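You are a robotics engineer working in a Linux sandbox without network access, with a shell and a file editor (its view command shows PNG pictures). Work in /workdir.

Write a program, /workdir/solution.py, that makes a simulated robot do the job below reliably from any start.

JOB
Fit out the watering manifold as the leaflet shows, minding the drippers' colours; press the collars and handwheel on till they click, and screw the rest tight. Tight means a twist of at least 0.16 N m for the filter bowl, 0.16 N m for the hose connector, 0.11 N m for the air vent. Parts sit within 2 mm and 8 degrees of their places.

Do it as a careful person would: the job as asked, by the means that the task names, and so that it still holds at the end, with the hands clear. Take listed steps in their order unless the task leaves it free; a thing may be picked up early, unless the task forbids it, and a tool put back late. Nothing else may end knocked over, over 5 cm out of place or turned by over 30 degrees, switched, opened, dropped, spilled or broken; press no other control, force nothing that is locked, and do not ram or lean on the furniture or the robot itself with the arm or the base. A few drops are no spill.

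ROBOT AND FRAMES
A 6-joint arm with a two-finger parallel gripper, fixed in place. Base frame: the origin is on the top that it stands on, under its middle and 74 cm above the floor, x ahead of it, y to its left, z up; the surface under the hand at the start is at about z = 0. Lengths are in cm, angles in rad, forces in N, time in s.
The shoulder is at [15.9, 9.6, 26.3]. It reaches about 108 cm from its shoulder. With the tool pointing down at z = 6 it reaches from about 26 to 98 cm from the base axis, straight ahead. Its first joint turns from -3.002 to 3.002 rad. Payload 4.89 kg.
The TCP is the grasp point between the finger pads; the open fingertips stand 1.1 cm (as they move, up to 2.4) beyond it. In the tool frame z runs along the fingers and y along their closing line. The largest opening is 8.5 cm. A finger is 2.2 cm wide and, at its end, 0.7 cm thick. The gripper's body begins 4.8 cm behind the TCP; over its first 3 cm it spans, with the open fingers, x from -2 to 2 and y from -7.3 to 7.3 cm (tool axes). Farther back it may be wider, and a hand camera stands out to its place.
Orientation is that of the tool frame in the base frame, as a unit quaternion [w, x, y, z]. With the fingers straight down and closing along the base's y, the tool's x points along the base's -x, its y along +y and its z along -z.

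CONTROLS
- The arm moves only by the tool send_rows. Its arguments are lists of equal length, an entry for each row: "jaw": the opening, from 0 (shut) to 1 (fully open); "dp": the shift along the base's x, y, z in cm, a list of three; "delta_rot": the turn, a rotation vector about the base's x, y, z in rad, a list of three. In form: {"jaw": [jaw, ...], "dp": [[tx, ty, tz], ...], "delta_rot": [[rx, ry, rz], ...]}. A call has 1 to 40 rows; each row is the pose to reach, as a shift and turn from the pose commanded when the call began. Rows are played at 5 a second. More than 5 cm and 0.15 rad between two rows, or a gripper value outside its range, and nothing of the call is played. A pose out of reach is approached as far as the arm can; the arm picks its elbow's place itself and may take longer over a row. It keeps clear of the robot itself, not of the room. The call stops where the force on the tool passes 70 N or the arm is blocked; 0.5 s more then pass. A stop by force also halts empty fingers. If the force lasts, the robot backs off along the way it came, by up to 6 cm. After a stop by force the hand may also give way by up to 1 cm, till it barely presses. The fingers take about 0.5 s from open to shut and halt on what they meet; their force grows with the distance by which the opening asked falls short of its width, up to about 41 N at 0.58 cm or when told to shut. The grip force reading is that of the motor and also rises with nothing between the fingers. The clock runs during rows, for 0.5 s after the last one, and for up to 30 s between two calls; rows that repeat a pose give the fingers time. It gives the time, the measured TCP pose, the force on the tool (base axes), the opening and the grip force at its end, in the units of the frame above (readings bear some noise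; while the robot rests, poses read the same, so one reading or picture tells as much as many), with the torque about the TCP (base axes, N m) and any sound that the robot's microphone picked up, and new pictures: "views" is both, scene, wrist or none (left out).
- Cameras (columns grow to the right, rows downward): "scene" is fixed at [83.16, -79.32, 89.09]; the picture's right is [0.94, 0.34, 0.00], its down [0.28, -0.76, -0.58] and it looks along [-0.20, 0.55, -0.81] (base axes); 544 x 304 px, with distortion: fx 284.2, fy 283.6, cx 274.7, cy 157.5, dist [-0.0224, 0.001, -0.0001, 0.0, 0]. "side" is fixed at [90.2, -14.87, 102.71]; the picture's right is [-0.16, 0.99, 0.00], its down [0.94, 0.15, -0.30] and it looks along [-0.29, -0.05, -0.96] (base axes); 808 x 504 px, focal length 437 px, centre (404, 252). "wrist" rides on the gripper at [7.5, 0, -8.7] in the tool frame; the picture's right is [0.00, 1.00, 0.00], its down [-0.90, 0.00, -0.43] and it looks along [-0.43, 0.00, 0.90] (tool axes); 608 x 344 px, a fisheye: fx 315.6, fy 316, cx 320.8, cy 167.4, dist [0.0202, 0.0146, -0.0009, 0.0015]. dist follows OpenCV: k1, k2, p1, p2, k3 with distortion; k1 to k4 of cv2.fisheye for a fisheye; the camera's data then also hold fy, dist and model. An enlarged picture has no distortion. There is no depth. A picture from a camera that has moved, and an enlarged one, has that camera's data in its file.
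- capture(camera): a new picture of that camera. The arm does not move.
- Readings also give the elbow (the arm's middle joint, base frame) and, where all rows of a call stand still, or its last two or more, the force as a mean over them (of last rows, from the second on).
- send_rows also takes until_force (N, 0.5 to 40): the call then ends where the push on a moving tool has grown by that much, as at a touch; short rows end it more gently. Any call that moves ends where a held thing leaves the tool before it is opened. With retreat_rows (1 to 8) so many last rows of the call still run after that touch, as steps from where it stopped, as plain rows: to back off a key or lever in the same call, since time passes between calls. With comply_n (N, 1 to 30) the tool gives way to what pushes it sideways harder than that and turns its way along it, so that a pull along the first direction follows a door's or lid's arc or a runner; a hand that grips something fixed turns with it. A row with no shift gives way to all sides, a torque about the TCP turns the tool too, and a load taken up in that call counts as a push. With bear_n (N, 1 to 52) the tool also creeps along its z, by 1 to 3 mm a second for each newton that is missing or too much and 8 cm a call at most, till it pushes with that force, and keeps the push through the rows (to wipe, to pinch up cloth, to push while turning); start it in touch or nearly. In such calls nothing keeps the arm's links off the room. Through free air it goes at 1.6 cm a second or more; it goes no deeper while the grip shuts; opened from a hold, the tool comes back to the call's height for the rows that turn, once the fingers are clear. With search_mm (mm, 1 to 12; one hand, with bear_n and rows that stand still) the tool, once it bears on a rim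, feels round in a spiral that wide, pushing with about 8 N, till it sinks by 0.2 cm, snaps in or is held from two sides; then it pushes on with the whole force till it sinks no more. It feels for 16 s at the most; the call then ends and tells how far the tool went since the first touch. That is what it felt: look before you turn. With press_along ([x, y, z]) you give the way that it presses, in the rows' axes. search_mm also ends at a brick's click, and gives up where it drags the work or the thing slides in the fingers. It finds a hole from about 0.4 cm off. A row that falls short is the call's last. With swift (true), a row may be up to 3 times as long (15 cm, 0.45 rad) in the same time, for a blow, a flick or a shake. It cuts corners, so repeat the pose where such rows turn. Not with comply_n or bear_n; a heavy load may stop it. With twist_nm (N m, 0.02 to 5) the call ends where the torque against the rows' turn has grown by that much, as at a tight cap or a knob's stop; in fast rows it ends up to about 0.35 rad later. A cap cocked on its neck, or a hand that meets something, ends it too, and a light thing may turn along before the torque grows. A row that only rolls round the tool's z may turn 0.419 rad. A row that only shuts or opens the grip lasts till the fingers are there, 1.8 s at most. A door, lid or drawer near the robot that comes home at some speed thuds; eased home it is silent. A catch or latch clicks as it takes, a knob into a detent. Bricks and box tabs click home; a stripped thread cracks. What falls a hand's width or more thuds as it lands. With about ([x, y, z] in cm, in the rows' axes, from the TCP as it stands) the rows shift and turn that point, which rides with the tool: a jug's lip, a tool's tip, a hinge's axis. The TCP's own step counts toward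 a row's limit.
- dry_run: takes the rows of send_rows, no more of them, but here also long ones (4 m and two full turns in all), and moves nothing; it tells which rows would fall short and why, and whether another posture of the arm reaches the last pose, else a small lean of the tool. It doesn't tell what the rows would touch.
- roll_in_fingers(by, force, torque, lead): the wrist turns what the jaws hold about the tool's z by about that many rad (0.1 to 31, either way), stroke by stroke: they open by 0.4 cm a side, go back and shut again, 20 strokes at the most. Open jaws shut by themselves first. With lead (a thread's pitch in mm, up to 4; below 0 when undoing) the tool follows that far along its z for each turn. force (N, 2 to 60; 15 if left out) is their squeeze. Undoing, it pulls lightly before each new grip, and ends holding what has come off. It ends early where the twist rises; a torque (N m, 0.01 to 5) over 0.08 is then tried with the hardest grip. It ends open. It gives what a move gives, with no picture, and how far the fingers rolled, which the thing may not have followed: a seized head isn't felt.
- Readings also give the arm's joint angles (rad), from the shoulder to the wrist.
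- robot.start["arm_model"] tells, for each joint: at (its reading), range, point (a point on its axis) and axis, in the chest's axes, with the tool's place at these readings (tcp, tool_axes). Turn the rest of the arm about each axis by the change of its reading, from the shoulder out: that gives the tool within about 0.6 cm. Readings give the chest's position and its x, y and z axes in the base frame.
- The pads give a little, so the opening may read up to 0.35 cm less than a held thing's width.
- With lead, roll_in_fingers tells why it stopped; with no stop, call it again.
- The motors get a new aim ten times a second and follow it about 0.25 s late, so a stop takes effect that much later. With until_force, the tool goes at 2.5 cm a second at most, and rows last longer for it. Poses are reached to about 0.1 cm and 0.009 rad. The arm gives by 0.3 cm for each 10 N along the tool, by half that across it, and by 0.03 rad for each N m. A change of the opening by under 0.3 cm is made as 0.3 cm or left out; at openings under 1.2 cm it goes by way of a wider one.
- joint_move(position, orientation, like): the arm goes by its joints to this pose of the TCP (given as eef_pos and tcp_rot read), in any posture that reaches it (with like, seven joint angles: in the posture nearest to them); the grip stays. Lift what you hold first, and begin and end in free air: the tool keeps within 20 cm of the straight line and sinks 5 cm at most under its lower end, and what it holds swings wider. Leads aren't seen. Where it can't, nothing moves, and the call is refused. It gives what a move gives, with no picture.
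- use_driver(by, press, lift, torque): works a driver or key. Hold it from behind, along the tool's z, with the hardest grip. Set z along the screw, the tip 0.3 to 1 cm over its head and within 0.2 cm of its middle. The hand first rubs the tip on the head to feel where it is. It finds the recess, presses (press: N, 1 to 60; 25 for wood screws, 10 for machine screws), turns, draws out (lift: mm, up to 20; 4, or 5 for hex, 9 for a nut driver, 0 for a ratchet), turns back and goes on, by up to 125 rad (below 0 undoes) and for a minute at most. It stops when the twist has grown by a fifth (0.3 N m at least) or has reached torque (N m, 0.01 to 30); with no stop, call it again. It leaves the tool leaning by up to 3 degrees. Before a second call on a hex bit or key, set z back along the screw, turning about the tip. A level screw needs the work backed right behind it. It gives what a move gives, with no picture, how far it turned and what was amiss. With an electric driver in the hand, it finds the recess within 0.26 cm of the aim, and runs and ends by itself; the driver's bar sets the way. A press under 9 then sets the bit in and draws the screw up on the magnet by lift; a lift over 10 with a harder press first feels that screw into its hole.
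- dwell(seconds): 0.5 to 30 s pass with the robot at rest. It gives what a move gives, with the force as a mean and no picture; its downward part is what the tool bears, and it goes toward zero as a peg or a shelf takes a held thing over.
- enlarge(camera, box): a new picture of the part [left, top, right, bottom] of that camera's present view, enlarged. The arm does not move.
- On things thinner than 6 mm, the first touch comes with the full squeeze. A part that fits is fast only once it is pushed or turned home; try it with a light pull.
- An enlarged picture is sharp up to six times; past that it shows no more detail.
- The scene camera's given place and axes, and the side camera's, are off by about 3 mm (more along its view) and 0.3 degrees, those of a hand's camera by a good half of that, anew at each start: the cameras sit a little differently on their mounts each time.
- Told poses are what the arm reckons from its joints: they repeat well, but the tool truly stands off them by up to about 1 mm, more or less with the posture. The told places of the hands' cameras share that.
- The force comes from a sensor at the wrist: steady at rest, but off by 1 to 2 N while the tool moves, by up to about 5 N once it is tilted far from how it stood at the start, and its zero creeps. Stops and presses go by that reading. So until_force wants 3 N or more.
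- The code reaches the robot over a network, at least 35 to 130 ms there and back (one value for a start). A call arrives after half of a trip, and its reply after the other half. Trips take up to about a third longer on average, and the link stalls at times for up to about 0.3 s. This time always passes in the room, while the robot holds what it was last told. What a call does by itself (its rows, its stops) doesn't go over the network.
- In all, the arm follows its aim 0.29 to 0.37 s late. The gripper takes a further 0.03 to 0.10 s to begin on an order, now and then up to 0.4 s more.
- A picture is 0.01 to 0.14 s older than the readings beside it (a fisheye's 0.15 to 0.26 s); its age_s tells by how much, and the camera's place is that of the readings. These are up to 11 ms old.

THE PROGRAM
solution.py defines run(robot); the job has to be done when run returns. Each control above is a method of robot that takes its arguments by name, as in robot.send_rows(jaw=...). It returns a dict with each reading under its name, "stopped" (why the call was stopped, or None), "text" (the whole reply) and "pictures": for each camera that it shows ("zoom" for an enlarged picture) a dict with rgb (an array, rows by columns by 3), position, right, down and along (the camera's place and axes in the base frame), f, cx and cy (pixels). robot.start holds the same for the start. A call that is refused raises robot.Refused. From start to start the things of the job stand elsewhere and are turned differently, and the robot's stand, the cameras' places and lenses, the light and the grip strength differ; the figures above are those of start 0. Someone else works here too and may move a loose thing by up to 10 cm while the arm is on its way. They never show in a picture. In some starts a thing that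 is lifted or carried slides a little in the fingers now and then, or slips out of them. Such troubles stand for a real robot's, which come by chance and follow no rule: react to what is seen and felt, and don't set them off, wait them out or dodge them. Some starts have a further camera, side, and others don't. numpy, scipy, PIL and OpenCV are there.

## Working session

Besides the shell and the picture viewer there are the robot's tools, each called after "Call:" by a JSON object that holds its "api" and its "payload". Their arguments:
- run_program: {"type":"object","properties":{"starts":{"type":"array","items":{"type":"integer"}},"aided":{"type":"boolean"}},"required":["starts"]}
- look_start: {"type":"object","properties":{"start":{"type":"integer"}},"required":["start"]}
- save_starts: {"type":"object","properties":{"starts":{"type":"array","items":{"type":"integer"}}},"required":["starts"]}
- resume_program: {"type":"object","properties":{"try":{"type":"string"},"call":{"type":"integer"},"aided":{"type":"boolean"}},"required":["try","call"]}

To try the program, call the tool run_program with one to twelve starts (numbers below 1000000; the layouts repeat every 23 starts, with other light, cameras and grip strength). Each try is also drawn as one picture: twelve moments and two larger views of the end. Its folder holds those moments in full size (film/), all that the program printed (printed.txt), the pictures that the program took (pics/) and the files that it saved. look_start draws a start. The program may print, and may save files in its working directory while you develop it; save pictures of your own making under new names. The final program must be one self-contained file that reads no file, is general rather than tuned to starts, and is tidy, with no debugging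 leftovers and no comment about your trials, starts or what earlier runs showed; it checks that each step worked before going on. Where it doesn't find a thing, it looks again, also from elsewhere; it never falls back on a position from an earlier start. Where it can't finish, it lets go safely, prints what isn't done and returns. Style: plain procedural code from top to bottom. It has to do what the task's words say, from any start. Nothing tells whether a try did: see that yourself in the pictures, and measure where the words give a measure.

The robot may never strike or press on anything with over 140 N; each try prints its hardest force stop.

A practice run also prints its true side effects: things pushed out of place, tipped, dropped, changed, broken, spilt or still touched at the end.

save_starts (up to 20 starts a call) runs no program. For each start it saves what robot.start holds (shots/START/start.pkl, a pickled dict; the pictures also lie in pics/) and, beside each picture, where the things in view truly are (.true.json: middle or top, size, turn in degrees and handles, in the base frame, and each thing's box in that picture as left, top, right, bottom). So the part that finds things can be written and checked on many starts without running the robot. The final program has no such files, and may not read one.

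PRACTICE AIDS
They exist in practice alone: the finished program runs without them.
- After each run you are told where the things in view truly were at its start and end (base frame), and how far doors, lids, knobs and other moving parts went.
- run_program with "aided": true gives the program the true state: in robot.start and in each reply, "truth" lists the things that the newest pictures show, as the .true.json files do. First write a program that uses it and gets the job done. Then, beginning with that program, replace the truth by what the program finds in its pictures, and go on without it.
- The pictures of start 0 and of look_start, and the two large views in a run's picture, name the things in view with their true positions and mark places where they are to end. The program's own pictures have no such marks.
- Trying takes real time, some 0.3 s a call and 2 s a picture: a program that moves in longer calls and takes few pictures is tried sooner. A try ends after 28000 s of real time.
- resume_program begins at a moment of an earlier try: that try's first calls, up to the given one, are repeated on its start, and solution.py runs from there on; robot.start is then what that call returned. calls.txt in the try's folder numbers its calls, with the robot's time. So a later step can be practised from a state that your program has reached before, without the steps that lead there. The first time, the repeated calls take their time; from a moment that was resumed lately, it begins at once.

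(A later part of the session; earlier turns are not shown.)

```bash
cd /workdir && cat src/a_head.py src/d_arm.py
```

```text
"""Fit out the watering manifold in the order that its leaflet shows.

Lengths are in cm, angles in rad, forces in N. A pose is a pair (rotation matrix, origin). Every
part is a solid of revolution, which is found by its colour and then measured by fitting its
outline to the edges in a picture of the hand's camera.
"""
from types import SimpleNamespace as Record

import cv2
import numpy as np

np.set_printoptions(precision=3, suppress=True, linewidth=200)  #dbg
def log(*a): print(*a, file=open('log.txt', 'a'))  #dbg
UP = np.array([0.0, 0.0, 1.0])
LEVEL = np.eye(3)

# ---------------------------------------------------------------------------------------------
# The kit

# Profiles as (radius, height) from the foot upward: the outside, then the bore.
SHAPES = {
    'dripper': ([(.45, 0), (.45, 1.0), (.86, 1.02), (.86, 1.28), (.62, 1.3), (.62, 2.9), (.46, 3.11),
                 (.24, 3.11), (.24, 3.52), (.34, 3.61), (.2, 4.21)], []),
    'collar': ([(1.41, 0), (1.41, 1.6)], [(1.11, 0), (1.11, 1.3), (.69, 1.3), (.69, 1.6)]),
    'hose connector': ([(1.4, 0), (1.4, 1.6), (.8, 1.7), (.8, 2.4), (.65, 2.42), (.65, 2.74),
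                        (.8, 2.8), (.61, 4.01)], [(1.0, 0), (1.0, 1.2), (0, 1.2)]),
    'air vent': ([(1.26, 0), (1.26, 2.4), (1.01, 2.8), (.4, 2.9), (.4, 3.3)], [(.7, 0), (.7, 1.2), (0, 1.2)]),
    'handwheel': ([(1.1, 0), (1.1, 1.4), (1.8, 1.4), (1.8, 2.3), (1.6, 2.51)], [(.45, 0), (.45, 1.2), (0, 1.2)]),
    'filter seal': ([(1.9, 0), (1.9, .8)], [(1.38, 0), (1.26, .12), (1.26, .68), (1.38, .8)]),
    'filter screen': ([(1.21, 0), (1.21, .8), (1.16, .8), (1.16, 4.2), (1.21, 4.2), (1.21, 5.0)],
                      [(.86, 0), (.75, .11), (.75, 4.89), (.86, 5.0)]),
    'filter bowl': ([(2.59, 0), (2.59, 1.6), (2.4, 1.62), (2.41, 7.29), (2.2, 7.75)], [(2.1, 0), (2.1, 7), (0, 7)]),
    'port': ([(1.04, 3.4), (1.04, 4.42), (.94, 4.58)], [(.5, 3.4), (.5, 4.48), (.61, 4.58)]),
    'inlet': ([(1.3, 3.0), (1.3, 3.7), (.9, 3.7), (.83, 5.0)], []),
    'valve': ([(1.29, 3.0), (1.29, 3.98), (1.21, 4.08), (.4, 4.1), (.4, 5.16), (.3, 5.26)], []),
    'head': ([(2.61, 3.0), (2.61, 3.45), (2.0, 3.5), (2.0, 4.65), (1.18, 4.7), (1.18, 5.25), (.7, 5.35),
              (.7, 6.6), (.55, 6.77)], []),
    'vent stub': ([(1.0, 3.3), (1.0, 3.75), (.62, 3.78), (.53, 4.85)], []),
    'pipe': ([(1.2, 0), (1.2, 8.3)], []),
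}
# The corners of each profile that show as an edge.
RIMS = {
    'dripper': [0, 2, 3, 4, 5, 6, 9, 10], 'collar': [0, 1, 2, 4, 5], 'hose connector': [0, 1, 2, 6, 7, 8],
    'air vent': [0, 1, 2, 3, 4, 5], 'handwheel': [0, 2, 3, 4, 5], 'filter seal': [0, 1, 3, 4, 5],
    'filter screen': [0, 1, 4, 5, 7, 8], 'filter bowl': [0, 1, 2, 3, 4, 5], 'port': [1, 2, 4], 'inlet': [1, 3],
    'valve': [1, 4, 5], 'head': [1, 2, 3, 4, 5, 6, 7, 8], 'vent stub': [1, 3],
}
REVERSIBLE = ('filter seal', 'filter screen')

# The manifold's frame: x runs along its ports from MINT to OLIVE, y away from the labels.
PORTS = [(-10.5 + 4.2 * k, -3.4) for k in range(6)]
INLET, VALVE, HEAD, VENT = (-10.5, 4.0), (-4.6, 4.0), (2.8, 4.22), (10.5, 4.01)
FITTINGS = [('port', at) for at in PORTS] + [('inlet', INLET), ('valve', VALVE), ('head', HEAD),
                                             ('vent stub', VENT)]
PIPES = ([((x, -3.4), 0) for x in (-12.45, -4.15, 4.15)] + [((x, 4), 0) for x in (-11.7, -4, 3.4)]
         + [((10.5, -3.8), np.pi / 2)])    # where each length of pipe begins, and its yaw
CLIPS = [(-8.4, -3.4), (8.4, -3.4), (-7.35, 4), (7.35, 4)]
BOARD = (13.45, 7.35, 1.1)                 # half length, half width and height of its base
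LEAFLET = (21.0, 29.7, 0.52, 0.8)          # half width, length, lean and height of the lower edge

RACK = (0.6, 1.6, 3.4)                     # height of a dripper's foot and of the top, radius around a hole

# For each kind of part: its shape, how many there are, and its colour against the table's wood: the
# hue in degrees (None for grey), how far that may be off, its strength, least and greatest brightness.
KINDS = {
    'blue dripper': ('dripper', 2, (231, 30, 50, -170, 30)),
    'yellow dripper': ('dripper', 2, (84, 25, 45, -120, 50)),
    'red dripper': ('dripper', 2, (0, 20, 55, -170, 30)),
    'collar': ('collar', 6, (None, 0, 0, -400, -8)),
    'hose connector': ('hose connector', 1, (72, 30, 30, -140, 60)),
    'air vent': ('air vent', 1, (None, 0, 0, -45, 120)),
    'handwheel': ('handwheel', 1, (153, 35, 22, -140, 60)),
    'filter seal': ('filter seal', 1, (21, 19, 28, -130, 40)),
    'filter screen': ('filter screen', 1, (None, 0, 0, -90, 120)),
    'filter bowl': ('filter bowl', 1, (224, 35, 15, -70, 90)),
}
SURE = 0.6                                 # the merit of a close view's fit from which a part counts as found
DRIPPER_COLOURS = ['blue', 'yellow', 'red', 'red', 'blue', 'yellow']       # from MINT to OLIVE

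# How each shape is held: the height of the middle of the grip, how far the fingertips reach below
# that, and the width there.
GRIPS = {
    'dripper': (2.2, .72, 1.24), 'collar': (1.0, .55, 2.82), 'hose connector': (1.0, .55, 2.78),
    'air vent': (1.6, .8, 2.48), 'handwheel': (1.85, .85, 3.56), 'filter seal': (.5, .28, 3.76),
    'filter screen': (4.2, 1.0, 2.38), 'filter bowl': (5.4, 1.2, 4.76),
}
SEAL_SQUEEZED = 2.7                        # the opening that holds the soft seal
SEAL_ASTRIDE = 1.8                         # the opening that goes round the seal's wall
# For each shape, heights of its foot: at home, where it comes to rest before it is made fast, on
# the last rim that it could catch on, and when it just passes over its seat.
SEATS = {
    'dripper': (3.6, 3.6, 4.6, 4.6), 'collar': (3.8, 3.92, 4.6, 7.8), 'hose connector': (3.8, 4.42, 5.0, 5.0),
    'air vent': (3.8, 4.42, 4.9, 4.9), 'handwheel': (4.0, 4.12, 5.3, 5.3), 'filter seal': (4.8, 5.1, 5.4, 6.8),
    'filter screen': (5.4, 5.4, 6.8, 6.8), 'filter bowl': (3.6, 4.25, 4.8, 10.4),
}
# For each shape that is pressed home: the forces to try, and the opening that sets the fingertips on its top.
PRESSING = {
    'dripper': ((20,), 0), 'collar': ((16, 24, 32), 1.7), 'handwheel': ((16, 24, 32), 1.5),
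    'filter seal': ((16, 26), 2.7), 'filter screen': ((20,), 1.5),
}
SNAPPING = ('collar', 'handwheel')
TIGHT = {'hose connector': 0.16, 'air vent': 0.11, 'filter bowl': 0.16}      # N m
STEPS = ([(f'{colour} dripper', port) for colour, port in zip(DRIPPER_COLOURS, PORTS)]
         + [('collar', port) for port in PORTS]
         + [('hose connector', INLET), ('air vent', VENT), ('handwheel', VALVE), ('filter seal', HEAD),
            ('filter screen', HEAD), ('filter bowl', HEAD)])

# ---------------------------------------------------------------------------------------------
# The robot, with all joints at zero

JOINT_POINTS = np.array([[6, 0, 26.3], [6, 13.8, 26.3], [6, .7, 68.8], [6, .7, 108], [6, 13.4, 108], [16, 23.4, 108]])
JOINT_AXES = np.array([[0, 0, 1], [0, 1, 0], [0, 1, 0], [0, -1, 0], [-1, 0, 0], [0, 1, 0]], float)
JOINT_LIMITS = np.array([[-2.9, -1.6, 0.4, -1.11, -2.9, -2.95], [2.9, 1.9, 2.74, 4.7, 2.9, 2.95]])
TOOL_AT_ZERO = (np.array([[-1, 0, 0], [0, 0, 1], [0, 1, 0]], float), np.array([16, 37.6, 108]))
CAMERA_AT = np.array([7.48, 0.09, -8.77])
FULL_OPENING = 8.5
STAND_OFF = 5.5                            # from where the hand goes straight in to a part
MOST_TRIES = 3                             # at a seat, before the part is put down and taken anew


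class Setback(Exception):
    """A step did not go as intended; the text says what was seen or felt."""


# ---------------------------------------------------------------------------------------------
# The arm's kinematics and the room that it needs

def turns(axis, angles):
    cross, angles = np.cross(LEVEL, axis), np.asarray(angles, float)[..., None, None]
    return LEVEL + np.sin(angles) * cross + (1 - np.cos(angles)) * cross @ cross


def spun(rotations, vectors):
    return (rotations @ np.asarray(vectors, float)[..., None])[..., 0]


def hand_rotations(headings, tilts):
    """The hand pointing down with its camera looking along the heading, then tilted that way."""
    return turns(UP, headings) @ turns([0, -1, 0], tilts) @ np.diag([-1.0, 1, -1])


def heading_grid(tilts, count=24):
    """All pairs of these tilts and of evenly spread headings."""
    return (a.ravel() for a in np.meshgrid(np.linspace(-np.pi, np.pi, count, endpoint=False), tilts))


def link_poses(joints):
    """How each link has moved from its place at zero, and last the hand's pose."""
    rotation, origin, poses = LEVEL, np.zeros(3), []
    for k, (axis, point) in enumerate(zip(JOINT_AXES, JOINT_POINTS)):
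        step = turns(axis, joints[..., k])
        origin = origin + spun(rotation, point - step @ point)
        rotation = rotation @ step
        poses.append((rotation, origin))
    return poses + [(rotation @ TOOL_AT_ZERO[0], origin + rotation @ TOOL_AT_ZERO[1])]


def joints_for(rotations, points, wrist, slack=0.0):
    """Joint angles for poses of the hand, NaN where out of reach. wrist is 1, or -1 for the flipped
    posture that reaches closer to the base."""
    centre = points - 24.2 * rotations[..., 2] - JOINT_POINTS[0]
    with np.errstate(invalid='ignore', divide='ignore'):
        base = np.arctan2(centre[..., 1], centre[..., 0]) - np.arcsin(13.4 / np.hypot(centre[..., 0], centre[..., 1]))
        centre, rotations = spun(turns(UP, -base), centre), turns(UP, -base) @ rotations
        swing = wrist * np.arccos(rotations[..., 1, 2])
        pitch = np.arctan2(-rotations[..., 0, 2], -rotations[..., 2, 2]) + np.pi * (wrist < 0)
        out, high = centre[..., 0] - 10 * np.cos(pitch), centre[..., 2] + 10 * np.sin(pitch)
        elbow = np.arccos((out ** 2 + high ** 2 - 42.5 ** 2 - 39.2 ** 2) / (2 * 42.5 * 39.2))
        shoulder = np.arctan2(out, high) - np.arctan2(39.2 * np.sin(elbow), 42.5 + 39.2 * np.cos(elbow))
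        rest = turns([1, 0, 0], swing) @ turns([0, -1, 0], pitch) @ rotations @ TOOL_AT_ZERO[0].T
        joints = np.stack([wrap(base), shoulder, elbow, shoulder + elbow - pitch, swing,
                           np.arctan2(rest[..., 0, 2], rest[..., 0, 0])], -1)
    within = ((joints > JOINT_LIMITS[0] - slack) & (joints < JOINT_LIMITS[1] + slack)).all(-1, keepdims=True)
    return np.where(within, joints, np.nan)


def beads(start, end, radius, count):
    """A row of balls, each as x, y, z and radius."""
    return np.c_[np.linspace(start, end, count), np.full(count, radius)]


def hand_balls(gap):
    """Balls that enclose the fingers, the gripper's body and the camera, in the tool frame."""
    inner, tip = gap / 2, tip_length(gap)
    finger = [beads((-1.1, inner + y, tip - z), (1.1, inner + y, tip - z), 0, 3)
              for y, z in ((0, 0), (.7, 0), (.75, 2), (0, 3.8))]
    finger += [beads((x, inner + .7, tip - 5.1), (x, 1.3, -8), .8, 3) for x in (-1.25, 1.25)]
    finger += [beads((0, inner + .65, tip - 1.6), (0, inner + .9, tip - 3.4), .75, 2),
               beads((-.7, inner + 2.1, tip - 5), (.7, inner + 2.1, tip - 5), 1.3, 2),
               beads((0, 4.6 + gap / 9, -8.2), (0, 2, -7), 2.3, 2)]
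    finger = np.vstack(finger)
    return np.vstack([finger, finger * [1, -1, 1, 1], beads((0, 0, -11), (0, 0, -19), 4.6, 3),
                      beads((-4.3, -1, -10.5), (-4.3, 1, -10.5), 2.3, 2), beads((7.9, 0, -10.4), (5, 0, -12), 3, 2)])


def part_balls(shape, pose):
    """Balls that enclose a part."""
    height, radius = height_of(shape), radius_of(shape)
    ends = to_world(pose, [(0, 0, min(radius, height) / 2), (0, 0, height - min(radius, height) / 2)])
    return beads(*ends, 1.12 * radius, 3)


def block(pose, low, high, radius=0.0):
    """An obstacle: a box in this frame, widened in x and y by a radius."""
    low, high = np.array(low, float), np.array(high, float)
    return pose[0], to_world(pose, (low + high) / 2), (high - low) / 2, radius


def pillar(pose, radius, height):
    return block(pose, (0, 0, 0), (0, 0, height), radius)


def envelope(shape):
    """A few cylinders, as radius and height, that together enclose a solid."""
    steps = []
    for r, z in SHAPES[shape][0][::-1]:
        if steps and r < steps[-1][0] + 0.22:
            steps[-1][0] = max(steps[-1][0], r)
        else:
            steps.append([r, z])
    return steps


def distances(points, blocks):
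    """How far each point is from the nearest of these obstacles."""
    nearest = np.full(points.shape[:-1], np.inf)
    for rotation, middle, half, radius in blocks:
        out = np.abs((points - middle) @ rotation) - half
        side = np.linalg.norm(np.maximum(out[..., :2], 0), axis=-1) + np.minimum(out[..., :2].max(-1), 0) - radius
        nearest = np.minimum(nearest, np.where((side > 0) & (out[..., 2] > 0), np.hypot(side, out[..., 2]),
                                               np.maximum(side, out[..., 2])))
    return nearest


def large_obstacles(job):
    """The robot's own stand and the leaflet, each with some room to spare."""
    base = standing((0, 0))
    blocks = [block(base, (-12, -21.5, 7), (15.5, 13.5, 11.2), 0.5), pillar(standing((0, -2)), 11.5, 8),
              pillar(standing((6, 0)), 8.5, 34), pillar(standing((-8.5, -16.7)), 3.5, 120)]
    if job.leaflet is not None:
        sheet = compose(job.leaflet, (turn([-LEAFLET[2], 0, 0]), LEAFLET[3] * UP))
        blocks.append(block(sheet, (-LEAFLET[0], 0, -1), (LEAFLET[0], 18, LEAFLET[1] + 0.5), 0.5))
    return blocks


def manifold_obstacles(job):
    """The manifold with its base, its clips and what has been fitted to it."""
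    blocks = [block(job.manifold, (-BOARD[0], -BOARD[1], 0), BOARD)]
    blocks += [block(job.manifold, (x - 0.4, y - 1.7, 0), (x + 0.4, y + 1.7, 2.4)) for x, y in CLIPS]
    return blocks + [pillar(pose, *step) for shape, pose in manifold_solids(job) for step in envelope(shape)]


def obstacles(job, but=None):
    """Everything that is known to stand on the table, but for one loose part."""
    blocks = large_obstacles(job) + [pillar(standing(xy), RACK[2], RACK[1]) for xy in job.rack]
    blocks += [pillar(part.pose, radius_of(part.shape), height_of(part.shape)) for part in job.loose if part is not but]
    return blocks if job.manifold is None else blocks + manifold_obstacles(job)


def clearance(joints, balls, blocks):
    """The least distance from the arm and the hand's balls to the obstacles and to the upper arm."""
    links = link_poses(joints)

    def placed(link, group):
        return group[:, :3] @ np.swapaxes(links[link][0], -1, -2) + links[link][1][..., None, :]
    groups = [(6, balls), (2, beads((6, 1, 68.8), (6, 15.8, 68.8), 6, 4)), (2, beads((6, .7, 74), (6, .7, 104), 5, 6)),
              (3, beads((6, -1.3, 108), (6, 12.7, 108), 5, 4)), (4, beads((5, 13.4, 108), (17, 13.4, 108), 5, 3)),
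              (4, beads((16, 11.4, 108), (16, 15.4, 108), 5, 2))]
    points = np.concatenate([placed(*group) for group in groups], -2)
    radii = np.concatenate([group[:, 3] for _, group in groups])
    room = np.minimum(distances(points, blocks), points[..., 2]) - radii
    upper = np.vstack([beads((6, 13.8, 26.3), (6, 13.8, 68.8), 7.2, 9), beads((6, 4, 26.3), (6, 15.8, 26.3), 7.8, 3)])
    apart = np.linalg.norm(points[..., None, :] - placed(1, upper)[..., None, :, :], axis=-1) - upper[:, 3]
    inner = np.arange(len(radii)) < len(balls)
    return np.minimum(room.min(-1), (apart.min(-1) - radii)[..., inner].min(-1))


def carried_balls(job):
    balls = hand_balls(job.gap)
    return balls if job.held is None else np.vstack([balls, part_balls(job.held.shape, job.held.pose)])


def ranked(job, rotations, stops, costs, balls, blocks, margin, wrists=(1, -1)):
    """The best of many ways to hold the hand: each is a rotation and a few points that it must reach.
    Gives the index of each and its joint angles at the first point. wrists are the preferred postures."""
    options = []
    for wrist in (1, -1):
        joints = joints_for(np.repeat(rotations[:, None], stops.shape[1], 1), stops, wrist)
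        index = np.flatnonzero(np.isfinite(joints).all((1, 2)) & np.isfinite(costs))
        index = index[clearance(joints[index, -1], balls, blocks) > margin]
        room = clearance(joints[index], balls, blocks).min(1)
        first = joints[index, 0]
        total = (costs[index] + 0.12 * np.abs(first - job.joints).sum(1) + 2.5 * (wrist * job.joints[4] < 0)
                 + 6 * (wrist not in wrists) + 1.5 * np.maximum(margin + 0.8 - room, 0))
        options += [(c, k, q) for c, k, q, r in zip(total, index, first, room) if r > margin]
    return [option[1:] for option in sorted(options, key=lambda option: option[0])]


def between(start, end, step=0.06):
    return np.linspace(start, end, 2 + int(np.abs(end - start).max() / step))


def straight(joints, way):
    """The joint angles along a straight shift of the hand."""
    rotation, point = link_poses(joints)[-1]
    shares = np.linspace(0, 1, 1 + int(np.ceil(np.linalg.norm(way) / 1.5)))[:, None]
    path = joints_for(np.tile(rotation, (len(shares), 1, 1)), point + shares * way, np.sign(joints[4]), 0.04)
    path[0] = joints
    return path


def exits(joints, balls, blocks):
    """Straight paths that come no closer to anything, each with the room at its end: upward, and
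    aslant or a little closer where that does not lead into the open."""
    here, found = clearance(joints, balls, blocks), []
    ways = [UP] + [unit(yawed(k * np.pi / 4) @ [1, 0, slope]) for slope in (2, 0.5) for k in range(8)]
    for least, way in ((min(here - closer, 1.0), way) for closer in (0.15, 0.5) for way in ways):
        for length in (0, 2, 4, 7, 10, 14, 19, 25):
            path = straight(joints, length * way)
            rooms = clearance(path, balls, blocks)
            if not rooms.min() > least:
                break
            if rooms[-1] > 0.6:
                found.append((path, rooms[-1]))
        if any(room > 2 for _, room in found):
            break
    return found[:3] + found[3:][-8:]


def stations(joints, heights, radii):
    """Joint angles with the hand upright above the table, with the base turned about as in joints."""
    found = []
    for swivel in (0, -0.4, 0.4, -0.9, 0.9):
        for height in heights:
            for radius in radii:
                point = on_table(JOINT_POINTS[0]) + yawed(joints[0] + swivel) @ [radius, 13.4, height]
                station = joints_for(hand_rotations(joints[0] + swivel + np.pi / 2, 0), point, np.sign(joints[4]))
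                found.append(np.r_[station[:5], joints[5]])
    return [station for station in found if np.isfinite(station).all()]


def route(start, goal, balls, blocks):
    """A free path of joint angles: up, across and down again, by way of a station if need be."""
    def free(a, b, margin):
        return clearance(between(a, b, 0.03), balls, blocks).min() > margin
    ups, downs = exits(start, balls, blocks), exits(goal, balls, blocks)
    for margin in (2.0, 0.6):
        tops, feet = ([path for path, room in paths if room > margin] for paths in (ups, downs))
        for up, down in sorted(((a, b) for a in tops for b in feet), key=lambda p: len(p[0]) + len(p[1])):
            if free(up[-1], down[-1], margin):
                return np.vstack([up, between(up[-1], down[-1]), down[::-1]])
        for via in [s for q in (start, goal, (start + goal) / 2) for s in stations(q, (22, 36), (32, 48))]:
            up = next((path for path in tops if free(path[-1], via, margin)), None)
            down = up is not None and next((path for path in feet if free(via, path[-1], margin)), False)
            if down is not False:
                return np.vstack([up, between(up[-1], via), between(via, down[-1]), down[::-1]])
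    return None


# ---------------------------------------------------------------------------------------------
# Moving

def note(job, reply):
    """Keep the readings of a reply."""
    if 'pop' in str(reply.get('heard')):
        job.popped.append(min(job.hand[1], np.array(reply['eef_pos'], float), key=lambda point: point[2]))
    quaternion = unit(np.array(reply['tcp_rot'], float))
    cross = np.cross(LEVEL, quaternion[1:])
    job.hand = (LEVEL + 2 * quaternion[0] * cross + 2 * cross @ cross, np.array(reply['eef_pos'], float))
    job.joints = np.delete(reply['joint angles'], 2)
    job.gap, job.squeeze = reply['finger_gap'], reply['gripper_force']
    job.heard += str(reply.get('heard') or '')
    if reply.get('heard'): log('      heard', reply['heard'], reply['time_s'])  #dbg
    if reply.get('stopped') and 'by as much as' not in reply['stopped'] and 'twist at' not in reply['stopped']: log('      stopped', reply['stopped'], reply['time_s'], job.hand[1])  #dbg
    LAST[0] = reply  #dbg
    job.force = np.array(reply.get('mean force') or reply['wrist_force'], float)
    return reply


def send(job, shifts, rotations=None, **options):
    """Play rows of shifts and turns from the present pose, with the opening last asked."""
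    rotations = np.zeros((len(shifts), 3)) if rotations is None else rotations
    return note(job, job.robot.send_rows(jaw=[job.opening / FULL_OPENING] * len(shifts),
                                         dp=np.asarray(shifts, float).tolist(),
                                         delta_rot=np.asarray(rotations, float).tolist(), **options))


def shift(job, by, step=2.0, rest=1, **options):
    """Move the hand in a straight line, by at most step in each row, and rest there for some rows."""
    count = max(1, int(np.ceil(np.linalg.norm(by) / step)))
    return send(job, np.minimum(np.arange(1, count + rest + 1) / count, 1)[:, None] * by, **options)


def set_opening(job, opening):
    job.opening = min(opening, FULL_OPENING)
    return shift(job, np.zeros(3), rest=2)


def settle(job, pose, tolerance=0.03):
    """Bring the hand to a pose that is close by, and correct it until it is there."""
    for _ in range(5):
        by, rotation = pose[1] - job.hand[1], turn_vector(pose[0] @ job.hand[0].T)
        if np.linalg.norm(by) < tolerance and np.linalg.norm(rotation) < 0.2 * tolerance:
            return
        count = int(max(np.linalg.norm(by) / 2, np.linalg.norm(rotation) / 0.1)) + 1
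        shares = np.minimum(np.arange(1, count + 2) / count, 1)[:, None]
        if send(job, shares * by, shares * rotation)['stopped']:
            break
    if np.linalg.norm(pose[1] - job.hand[1]) > tolerance + 0.2:
        raise Setback('the hand does not get to its place')


def rows_along(path):
    """The hand's poses along a path of joint angles, as far apart as a row may be."""
    rotations, points = link_poses(np.vstack([between(a, b, 0.008) for a, b in zip(path, path[1:])]))[-1]
    cosines = (np.einsum('nij,nij->n', rotations[1:], rotations[:-1]) - 1) / 2
    shifts, angles = np.linalg.norm(np.diff(points, axis=0), axis=1), np.arccos(np.minimum(cosines, 1))
    covered = np.r_[0, np.cumsum(np.maximum(shifts / 3.6, angles / 0.125))]
    marks = np.linspace(0, covered[-1], 2 + int(covered[-1]))[1:]
    return [(rotations[k], points[k]) for k in np.searchsorted(covered, marks - 1e-9)]


def turns_from_hand(job, poses):
    """The turns from the hand's present pose to these poses, as rotation vectors without jumps."""
    vectors = [np.zeros(3)]
    for rotation, _ in poses:
        vector = turn_vector(rotation @ job.hand[0].T)
        vectors.append(min(vector, vector - 2 * np.pi * unit(vector), key=lambda v: np.linalg.norm(v - vectors[-1])))
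    return np.array(vectors[1:])


def in_reach(job, poses):
    """Whether the robot itself finds that it can pass through these poses."""
    poses = [poses[k] for k in np.unique(np.linspace(0, len(poses) - 1, 40).round().astype(int))]
    try:
        reply = job.robot.dry_run(jaw=[job.opening / FULL_OPENING] * len(poses),
                                  dp=[(point - job.hand[1]).tolist() for _, point in poses],
                                  delta_rot=turns_from_hand(job, poses).tolist())
    except job.robot.Refused:
        log('dry refused', sys.exc_info()[1])  #dbg
        return False
    if 'fall short' in reply['text']: log('dry', job.joints, poses[-1][1], len(poses), reply['text'][-330:])  #dbg
    return 'fall short' not in reply['text']


def is_holding(job):
    return job.gap > 0.25 and job.squeeze > 1.5


def check_hold(job):
    """Make sure that a held part is still there, and that it has not slid to where it is narrower."""
    held = job.held
    if held is not None and not is_holding(job):
        job.held, job.lost = None, on_table(job.hand[1])
        raise Setback(f'the {held.kind} has left the fingers')
    if held is not None and job.gap < held.gap - 0.3:
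        _, across, along = to_world(held.pose, skin(held.shape)).T
        tip = tip_length(job.gap)
        slid = tip - along[np.abs(across) > job.gap / 2 + 0.05].min(initial=tip)
        held.pose, held.gap, held.tries = (held.pose[0], held.pose[1] + slid * UP), job.gap, MOST_TRIES
        log('  narrower', job.gap, slid)  #dbg
        raise Setback(f'the {held.kind} has slid in the fingers')


def follow(job, poses):
    """Take the hand through these poses, one in each row."""
    poses = poses + poses[-1:]
    while poses:
        rotations = turns_from_hand(job, poses[:40])
        count = np.argmax(np.r_[np.linalg.norm(rotations, axis=1) > 2.8, True])
        reply = send(job, [point - job.hand[1] for _, point in poses[:count]], rotations[:count])
        check_hold(job)
        if reply['stopped'] or np.linalg.norm(job.hand[1] - poses[count - 1][1]) > 1.2:
            raise Setback(f"the arm has stopped on its way: {reply['stopped']}")
        poses = poses[count:]


def travel(job, goal, onward=()):
    """Go to these joint angles along a free path, if there is one and if the poses that are to follow
    are in reach too. Tells whether the arm went."""
    if goal[4] * job.joints[4] < 0:
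        flip_wrist(job)
    path = route(job.joints, goal, carried_balls(job), obstacles(job))
    if path is None or not in_reach(job, rows_along(path) + list(onward)):
        return False
    follow(job, rows_along(path))
    return True


def flip_wrist(job):
    """Change between the two postures of the wrist, high above the table."""
    balls, blocks, wrist = carried_balls(job), obstacles(job), np.sign(job.joints[4])
    for start in stations(job.joints * [1, 1, 1, 1, 1, 0], (25, 22), (30, 36, 42)):
        point = link_poses(start)[-1][1]
        end = np.r_[joints_for(hand_rotations(start[0] + np.pi / 2, 0), point, -wrist)[:5], 0]
        shares = np.linspace(0, 1, 41)[:, None]
        path = start + shares * (end - start) - 0.25 * np.sin(np.pi * shares) * [0, 1, 0, 0, 0, 0]
        if clearance(path, balls, blocks).min() > 2 and travel(job, start) and in_reach(job, rows_along(path)):
            follow(job, rows_along(path))
            if job.joints[4] * wrist < 0:
                return
    raise Setback('the wrist cannot change its posture')


def go_best(job, rotations, stops, costs, balls, blocks, margin, wrists=(1, -1)):
    """Travel to the first point of the best way that proves feasible. Gives its index, or None."""
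    for index, joints in ranked(job, rotations, stops, costs, balls, blocks, margin, wrists)[:25]:
        if travel(job, joints, [(rotations[index], point) for point in stops[index, 1:]]):
            return index
    return None


# ---------------------------------------------------------------------------------------------
# Looking

def look(job):
    """A new view of the hand's camera."""
    reply = job.robot.capture(camera='wrist')
    view = make_view(reply['pictures']['wrist'], job.hand, job.gap)
    remount(view, job.mount)
    return view


def look_closely(job, view, point, radius):
    """An enlarged view of what lies within a radius of this point."""
    half = np.clip(radius * pixels_per_cm(view, point), 50, 165)
    middle = np.clip(project(view, point), half, np.array(view.size) - half)
    reply = job.robot.enlarge(camera='wrist', box=np.r_[middle - half, middle + half].astype(int).tolist())
    close = make_view(reply['pictures']['zoom'], job.hand, job.gap)
    remount(close, job.mount)
    close.wood = view.wood
    return close


def look_at(job, point, distance, heading=None, tilt=0.0, wrists=(1, -1)):
    """Take the camera to where it sees this point from that far, with this heading and tilt if it can."""
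    headings, tilts = heading_grid((0, 0.25, -0.25, 0.5, -0.5, 0.75, -0.75))
    rotations = hand_rotations(headings, tilts)
    eyes = point - distance * rotations @ unit(np.array([-0.36, 0, 1]))
    costs = 2.5 * np.abs(tilts - tilt) + (0 if heading is None else 1.5 * np.abs(wrap(headings - heading)))
    sight = np.linspace(eyes, np.tile(point, (len(eyes), 1)), 20)[:-2]
    costs += 5 * (distances(sight, large_obstacles(job)).min(0) < 0.5)
    stops = (eyes - rotations @ CAMERA_AT)[:, None]
    balls = np.vstack([carried_balls(job), hand_balls(FULL_OPENING)])
    if go_best(job, rotations, stops, costs, balls, obstacles(job), 2, wrists) is None:
        raise Setback('the camera cannot get to its place')
    if job.held is None and job.opening < FULL_OPENING:
        set_opening(job, FULL_OPENING)
    return look(job)
```

```bash
cd /workdir && sed -n 1,420p src/e_job.py
```

```text
# ---------------------------------------------------------------------------------------------
# Getting to know the table

def find_manifold(job):
    """Find the manifold and the leaflet behind it, from the fixed cameras and then from above."""
    views = [make_view(picture) for name, picture in job.robot.start['pictures'].items() if name != 'wrist']
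    found = [spot_manifold(view, (45, 0), 60) + (view,) for view in views]
    pose, quality, view = max(found, key=lambda f: f[1])
    guesses = [pose[1]] * (quality > 0.3) + [(60 * np.cos(a), 60 * np.sin(a), 0) for a in (0, -0.6, 0.6, -1.2, 1.2)]
    for k, guess in enumerate(guesses):
        heading = yaw_of(pose) + np.pi / 2 if k == 0 and quality > 0.3 else np.arctan2(guess[1], guess[0])
        view = look_at(job, guess + 6 * yawed(heading)[:, 0], 50, heading, wrists=(1,))
        seen, fitness = spot_manifold(view, guess, 30)
        if fitness > 0.35:
            job.manifold = seen
            job.leaflet = spot_leaflet(view, seen)
            log('found', seen[1], yaw_of(seen), job.leaflet[1], fitness)  #dbg
            return
    raise Setback('the manifold is nowhere to be seen')


def calibrate_camera(job):
    """Measure the manifold from all sides, which also tells how the camera sits on the hand."""
    views, yaw = [], yaw_of(job.manifold)
    for x, side in ((-4, 0.1), (-3, 1.1), (3, 2.0), (4, 3.0)):
        views.append(look_at(job, to_world(job.manifold, (x, 0, 4)), 24, yaw + side))
    job.manifold, change = calibrate(views, fit_manifold(views[1], job.manifold)[0], manifold_model())
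    job.mount = job.mount + change
    log('calibrated', job.manifold[1], yaw_of(job.manifold), job.mount)  #dbg


def missing(job, kind):
    return sum(part.kind == kind for part in job.loose) < job.wanted[kind]


def forget(job, point, reach):
    job.loose = [part for part in job.loose if np.linalg.norm(middle_of(part.shape, part.pose) - point) > reach]


def remember(job, part):
    forget(job, middle_of(part.shape, part.pose), 1.8)
    job.loose.append(part)


def standing_parts(job, view, kinds, middle, span):
    """What looks like upright parts of these kinds, beside the manifold; the best first."""
    hidden = large_obstacles(job) + [block(job.manifold, (-BOARD[0], -BOARD[1], 0), BOARD[:2] + (3.4,))]
    hidden += [pillar(pose, radius_of(shape), height_of(shape)) for shape, pose in manifold_solids(job)]
    return best_first(part for kind in kinds for part in spot(view, kind, middle, span, hidden))


def is_new(job, part):
    return all(np.linalg.norm((middle_of(p.shape, p.pose) - part.pose[1])[:2]) > 2 for p in job.loose)


def take_stock(job, close, middle):
    """Add the upright parts that a close view shows to the list. Where that makes one too many, a
    neighbour has been moved, and is struck off. Tells whether there were new ones."""
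    news = False
    for part in standing_parts(job, close, [kind for kind in KINDS if job.wanted[kind]], middle, 14):
        if part.merit > SURE and is_new(job, part):
            near = [p for p in job.loose if p.kind == part.kind and np.linalg.norm(p.pose[1] - part.pose[1]) < 12]
            if near and not missing(job, part.kind):
                gone = min(near, key=lambda p: shifted(close, p.kind, p.pose, (0.5, 0.5, 0)).merit)
                forget(job, middle_of(gone.shape, gone.pose), 0.1)
            remember(job, part)
            (job.rack if part.shape == 'dripper' else job.spots).append(on_table(part.pose[1]))
            news = True
    return news


def scan(job, view, middle):
    """Look closely wherever a view hints at an upright part that is still missing."""
    hints = standing_parts(job, view, [kind for kind in KINDS if missing(job, kind)], middle, 36)
    for _ in range(5):
        hints = [hint for hint in hints if hint.merit > 0.42 and missing(job, hint.kind) and is_new(job, hint)]
        if not hints:
            return
        places = np.array([middle_of(hint.shape, hint.pose) for hint in hints])
        near = places[np.linalg.norm(places - places[0], axis=1) < 12]
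        middle = places[0] + np.clip(near.mean(0) - places[0], -4, 4)
        take_stock(job, look_closely(job, view, middle, 10), middle)
        hints = [hint for hint, place in zip(hints, places) if np.linalg.norm(place - middle) > 7]


def examine(job, kind, point, *guesses):
    """Look at a place from three sides. Gives the part of this kind that lies there, or None."""
    heading = yaw_of(job.hand) + np.pi
    views = [look_closely(job, look_at(job, point, 25, heading + 2.1 * k, 0.25), point, 7) for k in range(3)]
    part = locate(job, views, kind, point, guesses)
    log('  examined', kind, middle_of(part.shape, part.pose), 'lean', round(lean_of(part.pose), 2), round(part.merit, 2), to_local(job.manifold, middle_of(part.shape, part.pose)))  #dbg
    return part if part.merit > 0.5 else None


def scan_for_fallen(job, view, middle, kind):
    """Look closely wherever a part that has fallen may lie in a view: at its colour, and between the pipes."""
    shape, image = KINDS[kind][0], likeness(view, kind).copy()
    for other, pose in manifold_solids(job) + [(part.shape, part.pose) for part in job.loose]:
        cv2.fillConvexPoly(image, cv2.convexHull(project(view, to_world(pose, 1.1 * skin(other))).astype(np.int32)), 0)
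    places = colour_patches(view, image, shape, middle, 26, 1.4, large_obstacles(job))[:12]
    places = sorted(places, key=lambda place: np.linalg.norm(place - middle))[:5]
    nooks = to_world(job.manifold, [STEPS[len(job.fitted)][1] + (4,)] + [(x, 0.3, 2) for x in (-9.5, -4, 1.5, 7)])
    places += [nook for nook in nooks[in_sight(view, nooks)] if np.linalg.norm(nook - middle) < 18]
    hints = [locate(job, [look_closely(job, view, place, 7)], kind, place) for place in places]
    log('  suspects', [round(float(hint.merit), 2) for hint in hints])  #dbg
    tried = []
    for hint in best_first(hints):
        place = middle_of(shape, hint.pose)
        if hint.merit > 0.55 and len(tried) < 3 and all(np.linalg.norm((place - other)[:2]) > 2 for other in tried):
            tried.append(place)
            part = examine(job, kind, place, hint.pose)
            if part is not None:
                return remember(job, part)


def survey(job, kind=None):
    """Look the table over, from ever more places, until all the parts are known, or all of one kind."""
    around = [(26, 0), (-30, 2), (-30, -10), (-36, 16), (28, 14), (26, -14), (0, -14), (0, 4), (-45, 0), (42, 0)]
    places = list(to_world(job.manifold, [xy + (0,) for xy in around]))
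    if job.lost is not None:
        places = [job.lost] * 2 + sorted(places, key=lambda place: np.linalg.norm(place - job.lost))
    for k, point in enumerate(places):
        if not any(missing(job, other) for other in KINDS if kind in (None, other)):
            break
        try:
            view = look_at(job, point, 40, yaw_of(job.hand) if k == 1 and job.lost is not None else None)
            scan(job, view, point)
            if kind is not None and missing(job, kind):
                scan_for_fallen(job, view, point, kind)
        except Setback:
            log('survey', point, sys.exc_info()[1])  #dbg
            continue
    job.lost = None


# ---------------------------------------------------------------------------------------------
# Taking a part

def upright_grip(shape):
    """The pose of a part in the hand when it is held as it should be."""
    height, depth, width = GRIPS[shape]
    return np.diag([-1.0, 1, -1]), UP * (tip_length(width) - depth + height)


def most_tilt(shape):
    """How far the hand can be tilted while it holds a part upright on the table."""
    return 1.35 if height_of(shape) >= 5 else 1.0


def slanting_grasps(part):
    """Ways to take a part in any attitude: the hand's rotations, its TCP's places, and what each way costs.

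    For each rotation the pads are laid where they hold the longest stretch of the part, and so that
    they will not reach below its foot once it is upright. For tight places there are further ways, with
    the fingertips less deep or nearer to one end."""
    shape, axis, height = part.shape, part.pose[0][:, 2], height_of(part.shape)
    headings, tilts = heading_grid([t for t in 0.16 * np.arange(-8, 9) if abs(t) < most_tilt(shape)], 72)
    rotations = hand_rotations(headings + np.arctan2(axis[1], axis[0]), tilts)
    ax, ay, az = (axis @ rotations).T[..., None]
    crooked, slant = np.abs(ay) > 0.2, np.arccos(np.clip(-az, -1, 1))
    rightable = ~crooked & (slant < most_tilt(shape) - 0.03)
    # Where the pads may lie: at a level of the part, aside from its axis, and with the tips that deep.
    level, aside, depth = (a.ravel() for a in np.meshgrid(
        np.linspace(0.1, 0.9, 9) * height, np.linspace(-0.75, 0.75, 7), (0.2, 0.3, 0.4, 0.55, 0.8, 1.2)))
    lowest = (part.pose[1][2] + level * axis[2] - 1.1 * np.abs(np.sin(tilts))[:, None]
              - aside * rotations[:, 2, :1] + depth * rotations[:, 2, 2:])
    deepest = level - aside * ax - 1.1 * np.abs(ax) + depth * az
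    # How long a stretch of the part they then hold.
    zs = np.linspace(0, height, 29)
    radii, along = radii_at(SHAPES[shape][0], zs), zs - level[:, None]
    beside, beyond = np.abs(aside[:, None] + along * ax[..., None]) - 1.1, along * az[..., None] - depth[:, None]
    widest = np.sqrt(np.maximum(radii ** 2 - np.maximum(beside, 0) ** 2 - np.maximum(beyond, 0) ** 2, 0).max(-1))
    on_pad = np.maximum(beside, beyond) < -0.14
    hold = np.where(crooked, 1.2 * on_pad.mean(-1), (on_pad & (radii > widest[..., None] - 0.1)).sum(-1) * zs[1])
    merits = (np.minimum(hold, 1.2) + 0.1 * widest - 0.15 * np.abs(aside) - 0.1 * np.abs(depth - 0.6)
              - 0.06 * np.abs(level - np.where(crooked, height / 2, GRIPS[shape][0])))
    merits[(hold < 0.3) | (rightable & (deepest < 0.2 + 0.7 * (shape == 'dripper')))] = -np.inf
    # For each rotation, the best place within each stretch of the part and above each floor.
    stretches = [level > 0] + [crooked | (np.abs(level / height - share) < 0.15) for share in (0.2, 0.5, 0.8)]
    floors = (0, BOARD[2], RACK[1] + 0.2, max(middle_of(shape, part.pose)[2] - 0.8, 0))
    choices = [np.where(stretch & (lowest > floor + 0.2), merits, -np.inf) for stretch in stretches for floor in floors]
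    pairs = [(n, row.argmax()) for choice in choices for n, row in enumerate(choice) if row.max() > -np.inf]
    k, best = np.unique(np.array(pairs, int).reshape(-1, 2), axis=0).T
    in_hand = np.c_[aside[best], ay[k, 0] * (level[best] - height / 2), 2.35 - depth[best]]
    points = part.pose[1] + level[best, None] * axis - spun(rotations[k], in_hand)
    costs = (3 * np.maximum(slant[k, 0], np.abs(tilts[k])) + 6 * np.abs(ay[k, 0]) + 2 * (1.4 - merits[k, best])
             + 8 * ~rightable[k, 0])
    return rotations[k], points, np.where(crooked[k, 0], 40 + 3 * np.abs(tilts[k]) - 5 * merits[k, best], costs)


def rolled_grasps(part):
    """Ways to take a tall upright part by its top with the hand both tilted and rolled, which gets it
    past things at the end of its reach: rotations, places and costs."""
    tilted = hand_rotations(*heading_grid(np.outer((1, -1), np.linspace(0.35, 0.75, 5)).ravel(), 72))
    rotations = np.vstack([tilted @ yawed(roll) for roll in (0.6, 1.0, -0.6, -1.0)])
    skew = rotations[:, 2, 1]
    in_hand = np.outer(skew, [0, 0.6, 0]) + [0, 0, 0.8]
    return rotations, part.pose[1] + (height_of(part.shape) - 1.9) * UP - spun(rotations, in_hand), 5 * np.abs(skew)


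def wall_grasps(part):
    """Ways to take the seal by its wall, with one finger in its bore: rotations, places and costs."""
    headings, tilts = heading_grid((0, 0.2, -0.2), 48)
    rotations = np.vstack([part.pose[0] @ hand_rotations(headings, tilts)] * 2)
    sides, tilts = np.repeat([1, -1], len(tilts)), np.tile(np.abs(tilts), 2)
    fingertips = to_world(part.pose, np.outer(0.3 + 0.6 * tilts, UP))
    in_hand = np.outer(sides, [0, SEAL_ASTRIDE / 2 + 0.35, 0]) + tip_length(SEAL_ASTRIDE) * UP
    leans = np.arccos(np.clip(-rotations[:, 2, 2], -1, 1))
    return rotations, fingertips - spun(rotations, in_hand), np.where(leans < 1, 8 * tilts + leans, np.inf)


def grasps(part):
    """Groups of ways to take a part, the better first: the opening, and the hand's rotations, its places
    on the way in, and the costs."""
    shape, width = part.shape, 2 * radius_of(part.shape)
    backs = np.array([[STAND_OFF], [3], [1.2], [0]])

    def ways_in(rotations, points, costs):
        return rotations, points[:, None] - backs * rotations[:, None, :, 2], costs
    if lean_of(part.pose) < 0.1:
        for count, spare in ((24, 1.8), (72, 1.1)):
            rotations, points = upright_ways(upright_grip(shape), part.pose[1] + backs * UP, 0, count)
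            yield GRIPS[shape][2] + spare, (rotations, points, np.zeros(count))
    rotations, points, costs = slanting_grasps(part)
    for low, high, opening in ((-1, 8, width + 1.4), (-1, 8, width + 0.7), (8, 25, width + 1.2), (8, 25, width + 0.4),
                               (25, 50, size_of(shape) + 1.0), (25, 50, size_of(shape) + 0.2)):
        chosen = (costs >= low) & (costs < high)
        if opening <= FULL_OPENING:
            yield opening, ways_in(rotations[chosen], points[chosen], costs[chosen])
    if lean_of(part.pose) < 0.1 and height_of(shape) >= 5:
        yield width + 2.3, ways_in(*rolled_grasps(part))
    if shape == 'filter seal':
        yield SEAL_ASTRIDE, ways_in(*wall_grasps(part))


def approach(job, part, wrists, margin):
    """Bring the open hand to a part, but not by a way that has failed before. Gives the pose in which
    to take it, or None if there is no way."""
    for opening, (rotations, stops, costs) in grasps(part):
        for rotation, point in job.failed:
            alike = np.einsum('nij,ij->n', rotations, rotation) > 2.9
            costs = np.where(alike & (np.linalg.norm(stops[:, -1] - point, axis=1) < 1.2), np.inf, costs)
        if opening < job.opening - 0.5:
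            set_opening(job, opening)
        index = go_best(job, rotations, stops, costs, hand_balls(opening), obstacles(job, but=part), margin, wrists)
        if index is not None:
            set_opening(job, opening)
            log('  approach', round(costs[index], 1), round(opening, 1), margin)  #dbg
            return rotations[index], stops[index, -1]
    return None


def ways_out(job, part):
    """The shifts that would bring a part, past all else, to where it can be taken."""
    blocks, body = obstacles(job, but=part), to_world(part.pose, skin(part.shape)) + 0.2 * UP
    for way in (length * job.manifold[0] @ yawed(k * np.pi / 4)[:, 0] for length in (2.5, 5, 8) for k in range(8)):
        moved = Record(shape=part.shape, pose=(part.pose[0], part.pose[1] + way))
        if distances(body + np.linspace(0.25 * way, way, 6)[:, None], blocks).min() > -0.15 and \
                any(ranked(job, *ways, hand_balls(opening), blocks, 0.2) for opening, ways in grasps(moved)):
            yield way


def drag(job, part):
    """Draw a part that cannot be taken where it lies into the open, under the shut fingertips.
    Tells whether there was a way to."""
    middle, body = middle_of(part.shape, part.pose), to_world(part.pose, skin(part.shape))
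    top = np.r_[middle[:2], body[:, 2].max()]
    rotations = np.repeat(hand_rotations(*heading_grid((0, 0.25, -0.25))), 3, 0)
    aside = np.tile([0, -0.7, 0.7], 72)
    points = top - spun(rotations, np.c_[aside, 0 * aside, 0 * aside + tip_length(0)])
    set_opening(job, 0)
    for way in ways_out(job, part):
        stops = points[:, None] + [3 * UP, 0 * UP, way / 2, way]
        index = go_best(job, rotations, stops, np.abs(aside), hand_balls(0), obstacles(job, but=part), 0.05)
        if index is not None:
            log('  drag', way)  #dbg
            if shift(job, -3.8 * UP, 0.2, until_force=4)['stopped']:
                shift(job, -0.15 * UP)
                shift(job, way, 0.4, until_force=12)
            shift(job, 4 * UP, 1.0)
            forget(job, middle, 1.0)
            job.lost = on_table(middle + way)
            return True
    return False


def find_again(job, part):
    """Look closely at a part before it is taken. Gives how far it is from where it was thought to be,
    or None where things are not as they were. A part that is hidden from here is left to the touch."""
    middle = middle_of(part.shape, part.pose)
    close = look_closely(job, look(job), middle, 10)
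    news = take_stock(job, close, middle)
    forget(job, middle, 0.1)
    seen, other = (shifted(close, part.kind, pose, (0.7, 0.7, 0), solids_near(job, middle))
                   for pose in (part.pose, flipped(part.shape, part.pose)))
    log('  again', round(seen.merit, 2), round(other.merit, 2), seen.pose[1] - part.pose[1], news)  #dbg
    if seen.merit == 0 and not news:
        seen = part
    elif seen.merit < 0.5 or (other.merit > seen.merit and part.shape not in REVERSIBLE and lean_of(part.pose) < 0.1):
        job.lost = on_table(middle)
        if max(seen.merit, other.merit) > 0.4 and not news:
            seen = examine(job, part.kind, middle, part.pose)
            job.loose += [seen] * (seen is not None)
        return None
    remember(job, seen)
    return None if news else seen.pose[1] - part.pose[1]


def lift(job, part):
    """Lift a part that has been gripped; from between the fittings gently, and round what overhangs it."""
    body = to_world(part.pose, skin(part.shape))
    blocks, height = manifold_obstacles(job), 5.8 - body[:, 2].min()
    if (lean_of(part.pose) < 0.1 and height < 2.2) or distances(body, blocks).min() > 0.5:
        return shift(job, 2.2 * UP, 0.8)
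    balls = hand_balls(job.gap)
    points, radii = np.vstack([body, to_world(job.hand, balls[:, :3])]), np.r_[0 * body[:, 0], balls[:, 3] - 0.3]
    rises = np.linspace(0.5, max(height, 2.2), 12)[:, None, None] * UP
    sides = [length * yawed(k * np.pi / 6)[:, 0] for length in (0, 0.4, 0.8) for k in range(12)]
    rooms = [(distances(points + side + rises, blocks) - radii).min() for side in sides]
    side = sides[np.argmax(np.minimum(rooms, 0.25) - 0.1 * np.linalg.norm(sides, axis=1))]
    log('  lift', side, height)  #dbg
    shift(job, side + 0.5 * UP, 0.3, until_force=7)
    return shift(job, rises[-1, 0] - 0.5 * UP, 0.4, until_force=10)


def grip(job, part, pose):
    """Go down round a part, close the fingers and lift it. The pose counts as failed until that is done."""
    shape, middle, back = part.shape, middle_of(part.shape, part.pose), STAND_OFF * pose[0][:, 2]
    settle(job, (pose[0], pose[1] - back), 0.06)
    reply = shift(job, pose[1] - job.hand[1], 0.5, until_force=6)
    forget(job, middle, 1.0)
    job.failed.append(pose)
    if reply['stopped'] and np.linalg.norm(pose[1] - job.hand[1]) > 0.3:
        shift(job, pose[1] - back - job.hand[1], 1.0)
        job.lost = on_table(middle)
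        raise Setback(f'the fingers have met something beside the {part.kind}')
    if not reply['stopped']:
        settle(job, pose, 0.06)
    in_hand, opening = relative(job.hand, part.pose), job.opening
    set_opening(job, SEAL_SQUEEZED if shape == 'filter seal' and opening > SEAL_ASTRIDE else 0)
    log('  gripped', part.kind, part.pose[1], 'gap', job.gap, job.squeeze, job.force, 'tilt', round(np.pi - lean_of(job.hand), 2), 'axis', in_hand[0][:, 2], job.joints[4])  #dbg
    if not is_holding(job):
        set_opening(job, opening)
        shift(job, -back, 1.0)
        job.lost = on_table(middle)
        raise Setback(f'the fingers have not closed on the {part.kind}')
    job.held = as_held(job, part, in_hand, opening)
    lift(job, part)
    log('  lifted', job.gap, job.held.pose[1], round(in_hand_tilt(job.held.pose), 2), job.held.square, job.held.tries)  #dbg
    check_hold(job)
    job.failed.pop()


def as_held(job, part, in_hand, opening):
    """How a part lies in the fingers once they have closed on it and, as a rule, turned it square to them."""
    shape, axis, attitude = part.shape, in_hand[0][:, 2], job.hand[0]
    square, astride = abs(axis[1]) < 0.21, shape == 'filter seal' and opening == SEAL_ASTRIDE
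    if square or (abs(axis[1]) < 0.75 and job.gap < 2 * radius_of(shape)):
        level = to_local(in_hand, (tip_length(job.gap) - 0.8) * UP)[2]
        pivot, axis = to_world(in_hand, level * UP) * [1, astride, 1], unit(axis * [1, 0, 1])
        in_hand = pointing(shape, pivot + (height_of(shape) / 2 - level) * axis, axis)
        attitude = attitude if square or lean_of(part.pose) > 0.1 else hand_rotations(0, in_hand_tilt(in_hand))
    as_usual = shape == 'dripper' or np.linalg.norm(in_hand[1] - upright_grip(shape)[1]) < 0.25
    good = square and as_usual and (shape == 'filter seal' or abs(job.gap - GRIPS[shape][2] + 0.1) < 0.3)
    return Record(kind=part.kind, shape=shape, pose=in_hand, square=square, astride=astride, attitude=attitude,
                  gap=job.gap, release=GRIPS[shape][2] + 0.9 if good else opening, tries=0 if good else MOST_TRIES)


def held_pose(job):
    return compose(job.hand, job.held.pose)


def foot_height(job):
    return held_pose(job)[1][2]


def let_go(job):
    """Open the fingers and draw the hand back."""
    held, job.held = job.held, None
    set_opening(job, held.release)
    top = to_world(held.pose, height_of(held.shape) * UP)[2]
    shift(job, -max(tip_length(job.gap) - top + 2.8, 4) * job.hand[0][:, 2], 1.0)


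def in_hand_tilt(in_hand):
    """How far the hand has to be tilted for a part that it holds to stand upright."""
    return np.arctan2(-in_hand[0][0, 2], -in_hand[0][2, 2])


def upright_ways(in_hand, feet, yaw, count=24):
    """Ways to hold a part upright with its foot at each of these points: the hand's rotations and places."""
    rotations = hand_rotations(np.linspace(-np.pi, np.pi, count, endpoint=False) + yaw, in_hand_tilt(in_hand))
    return rotations, np.asarray(feet) - (rotations @ in_hand[1])[:, None]


def can_be_fitted(held):
    """Whether a part is held well enough to be fitted; a thread needs it on the hand's axis."""
    tilt = abs(in_hand_tilt(held.pose))
    if held.shape in TIGHT:
        return held.tries < MOST_TRIES and tilt < 0.06 and abs(held.pose[1][0]) < 0.2
    return held.tries < MOST_TRIES and tilt < (most_tilt(held.shape) if held.shape == 'dripper' else 0.12)


def free_spots(job, shape):
    """Free places, among those where parts have stood, that are easy to reach from all sides; the best first."""
    known = np.array(job.spots + job.rack + [job.manifold[1]])
    spots = np.unique(np.round((known + known[:, None]).reshape(-1, 3) / 6), axis=0) * 3
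    room = np.min([distances(spots + z * UP, obstacles(job)) for z in (0.5, 8)], axis=0) - radius_of(shape)
    reach = np.linalg.norm(spots - on_table(JOINT_POINTS[0]), axis=1)
    costs = (np.maximum(9 - room, 0) + 0.5 * np.maximum(np.abs(reach - 56) - 14, 0)
             + 0.03 * np.linalg.norm(spots - job.hand[1], axis=1))
    return spots[room > 1.5][np.argsort(costs[room > 1.5])]


def resting_attitudes(held):
    """Rotations of the hand in which a held part could rest on the table: standing, lying, upside down,
    or else as it was found."""
    tilt = in_hand_tilt(held.pose)
```

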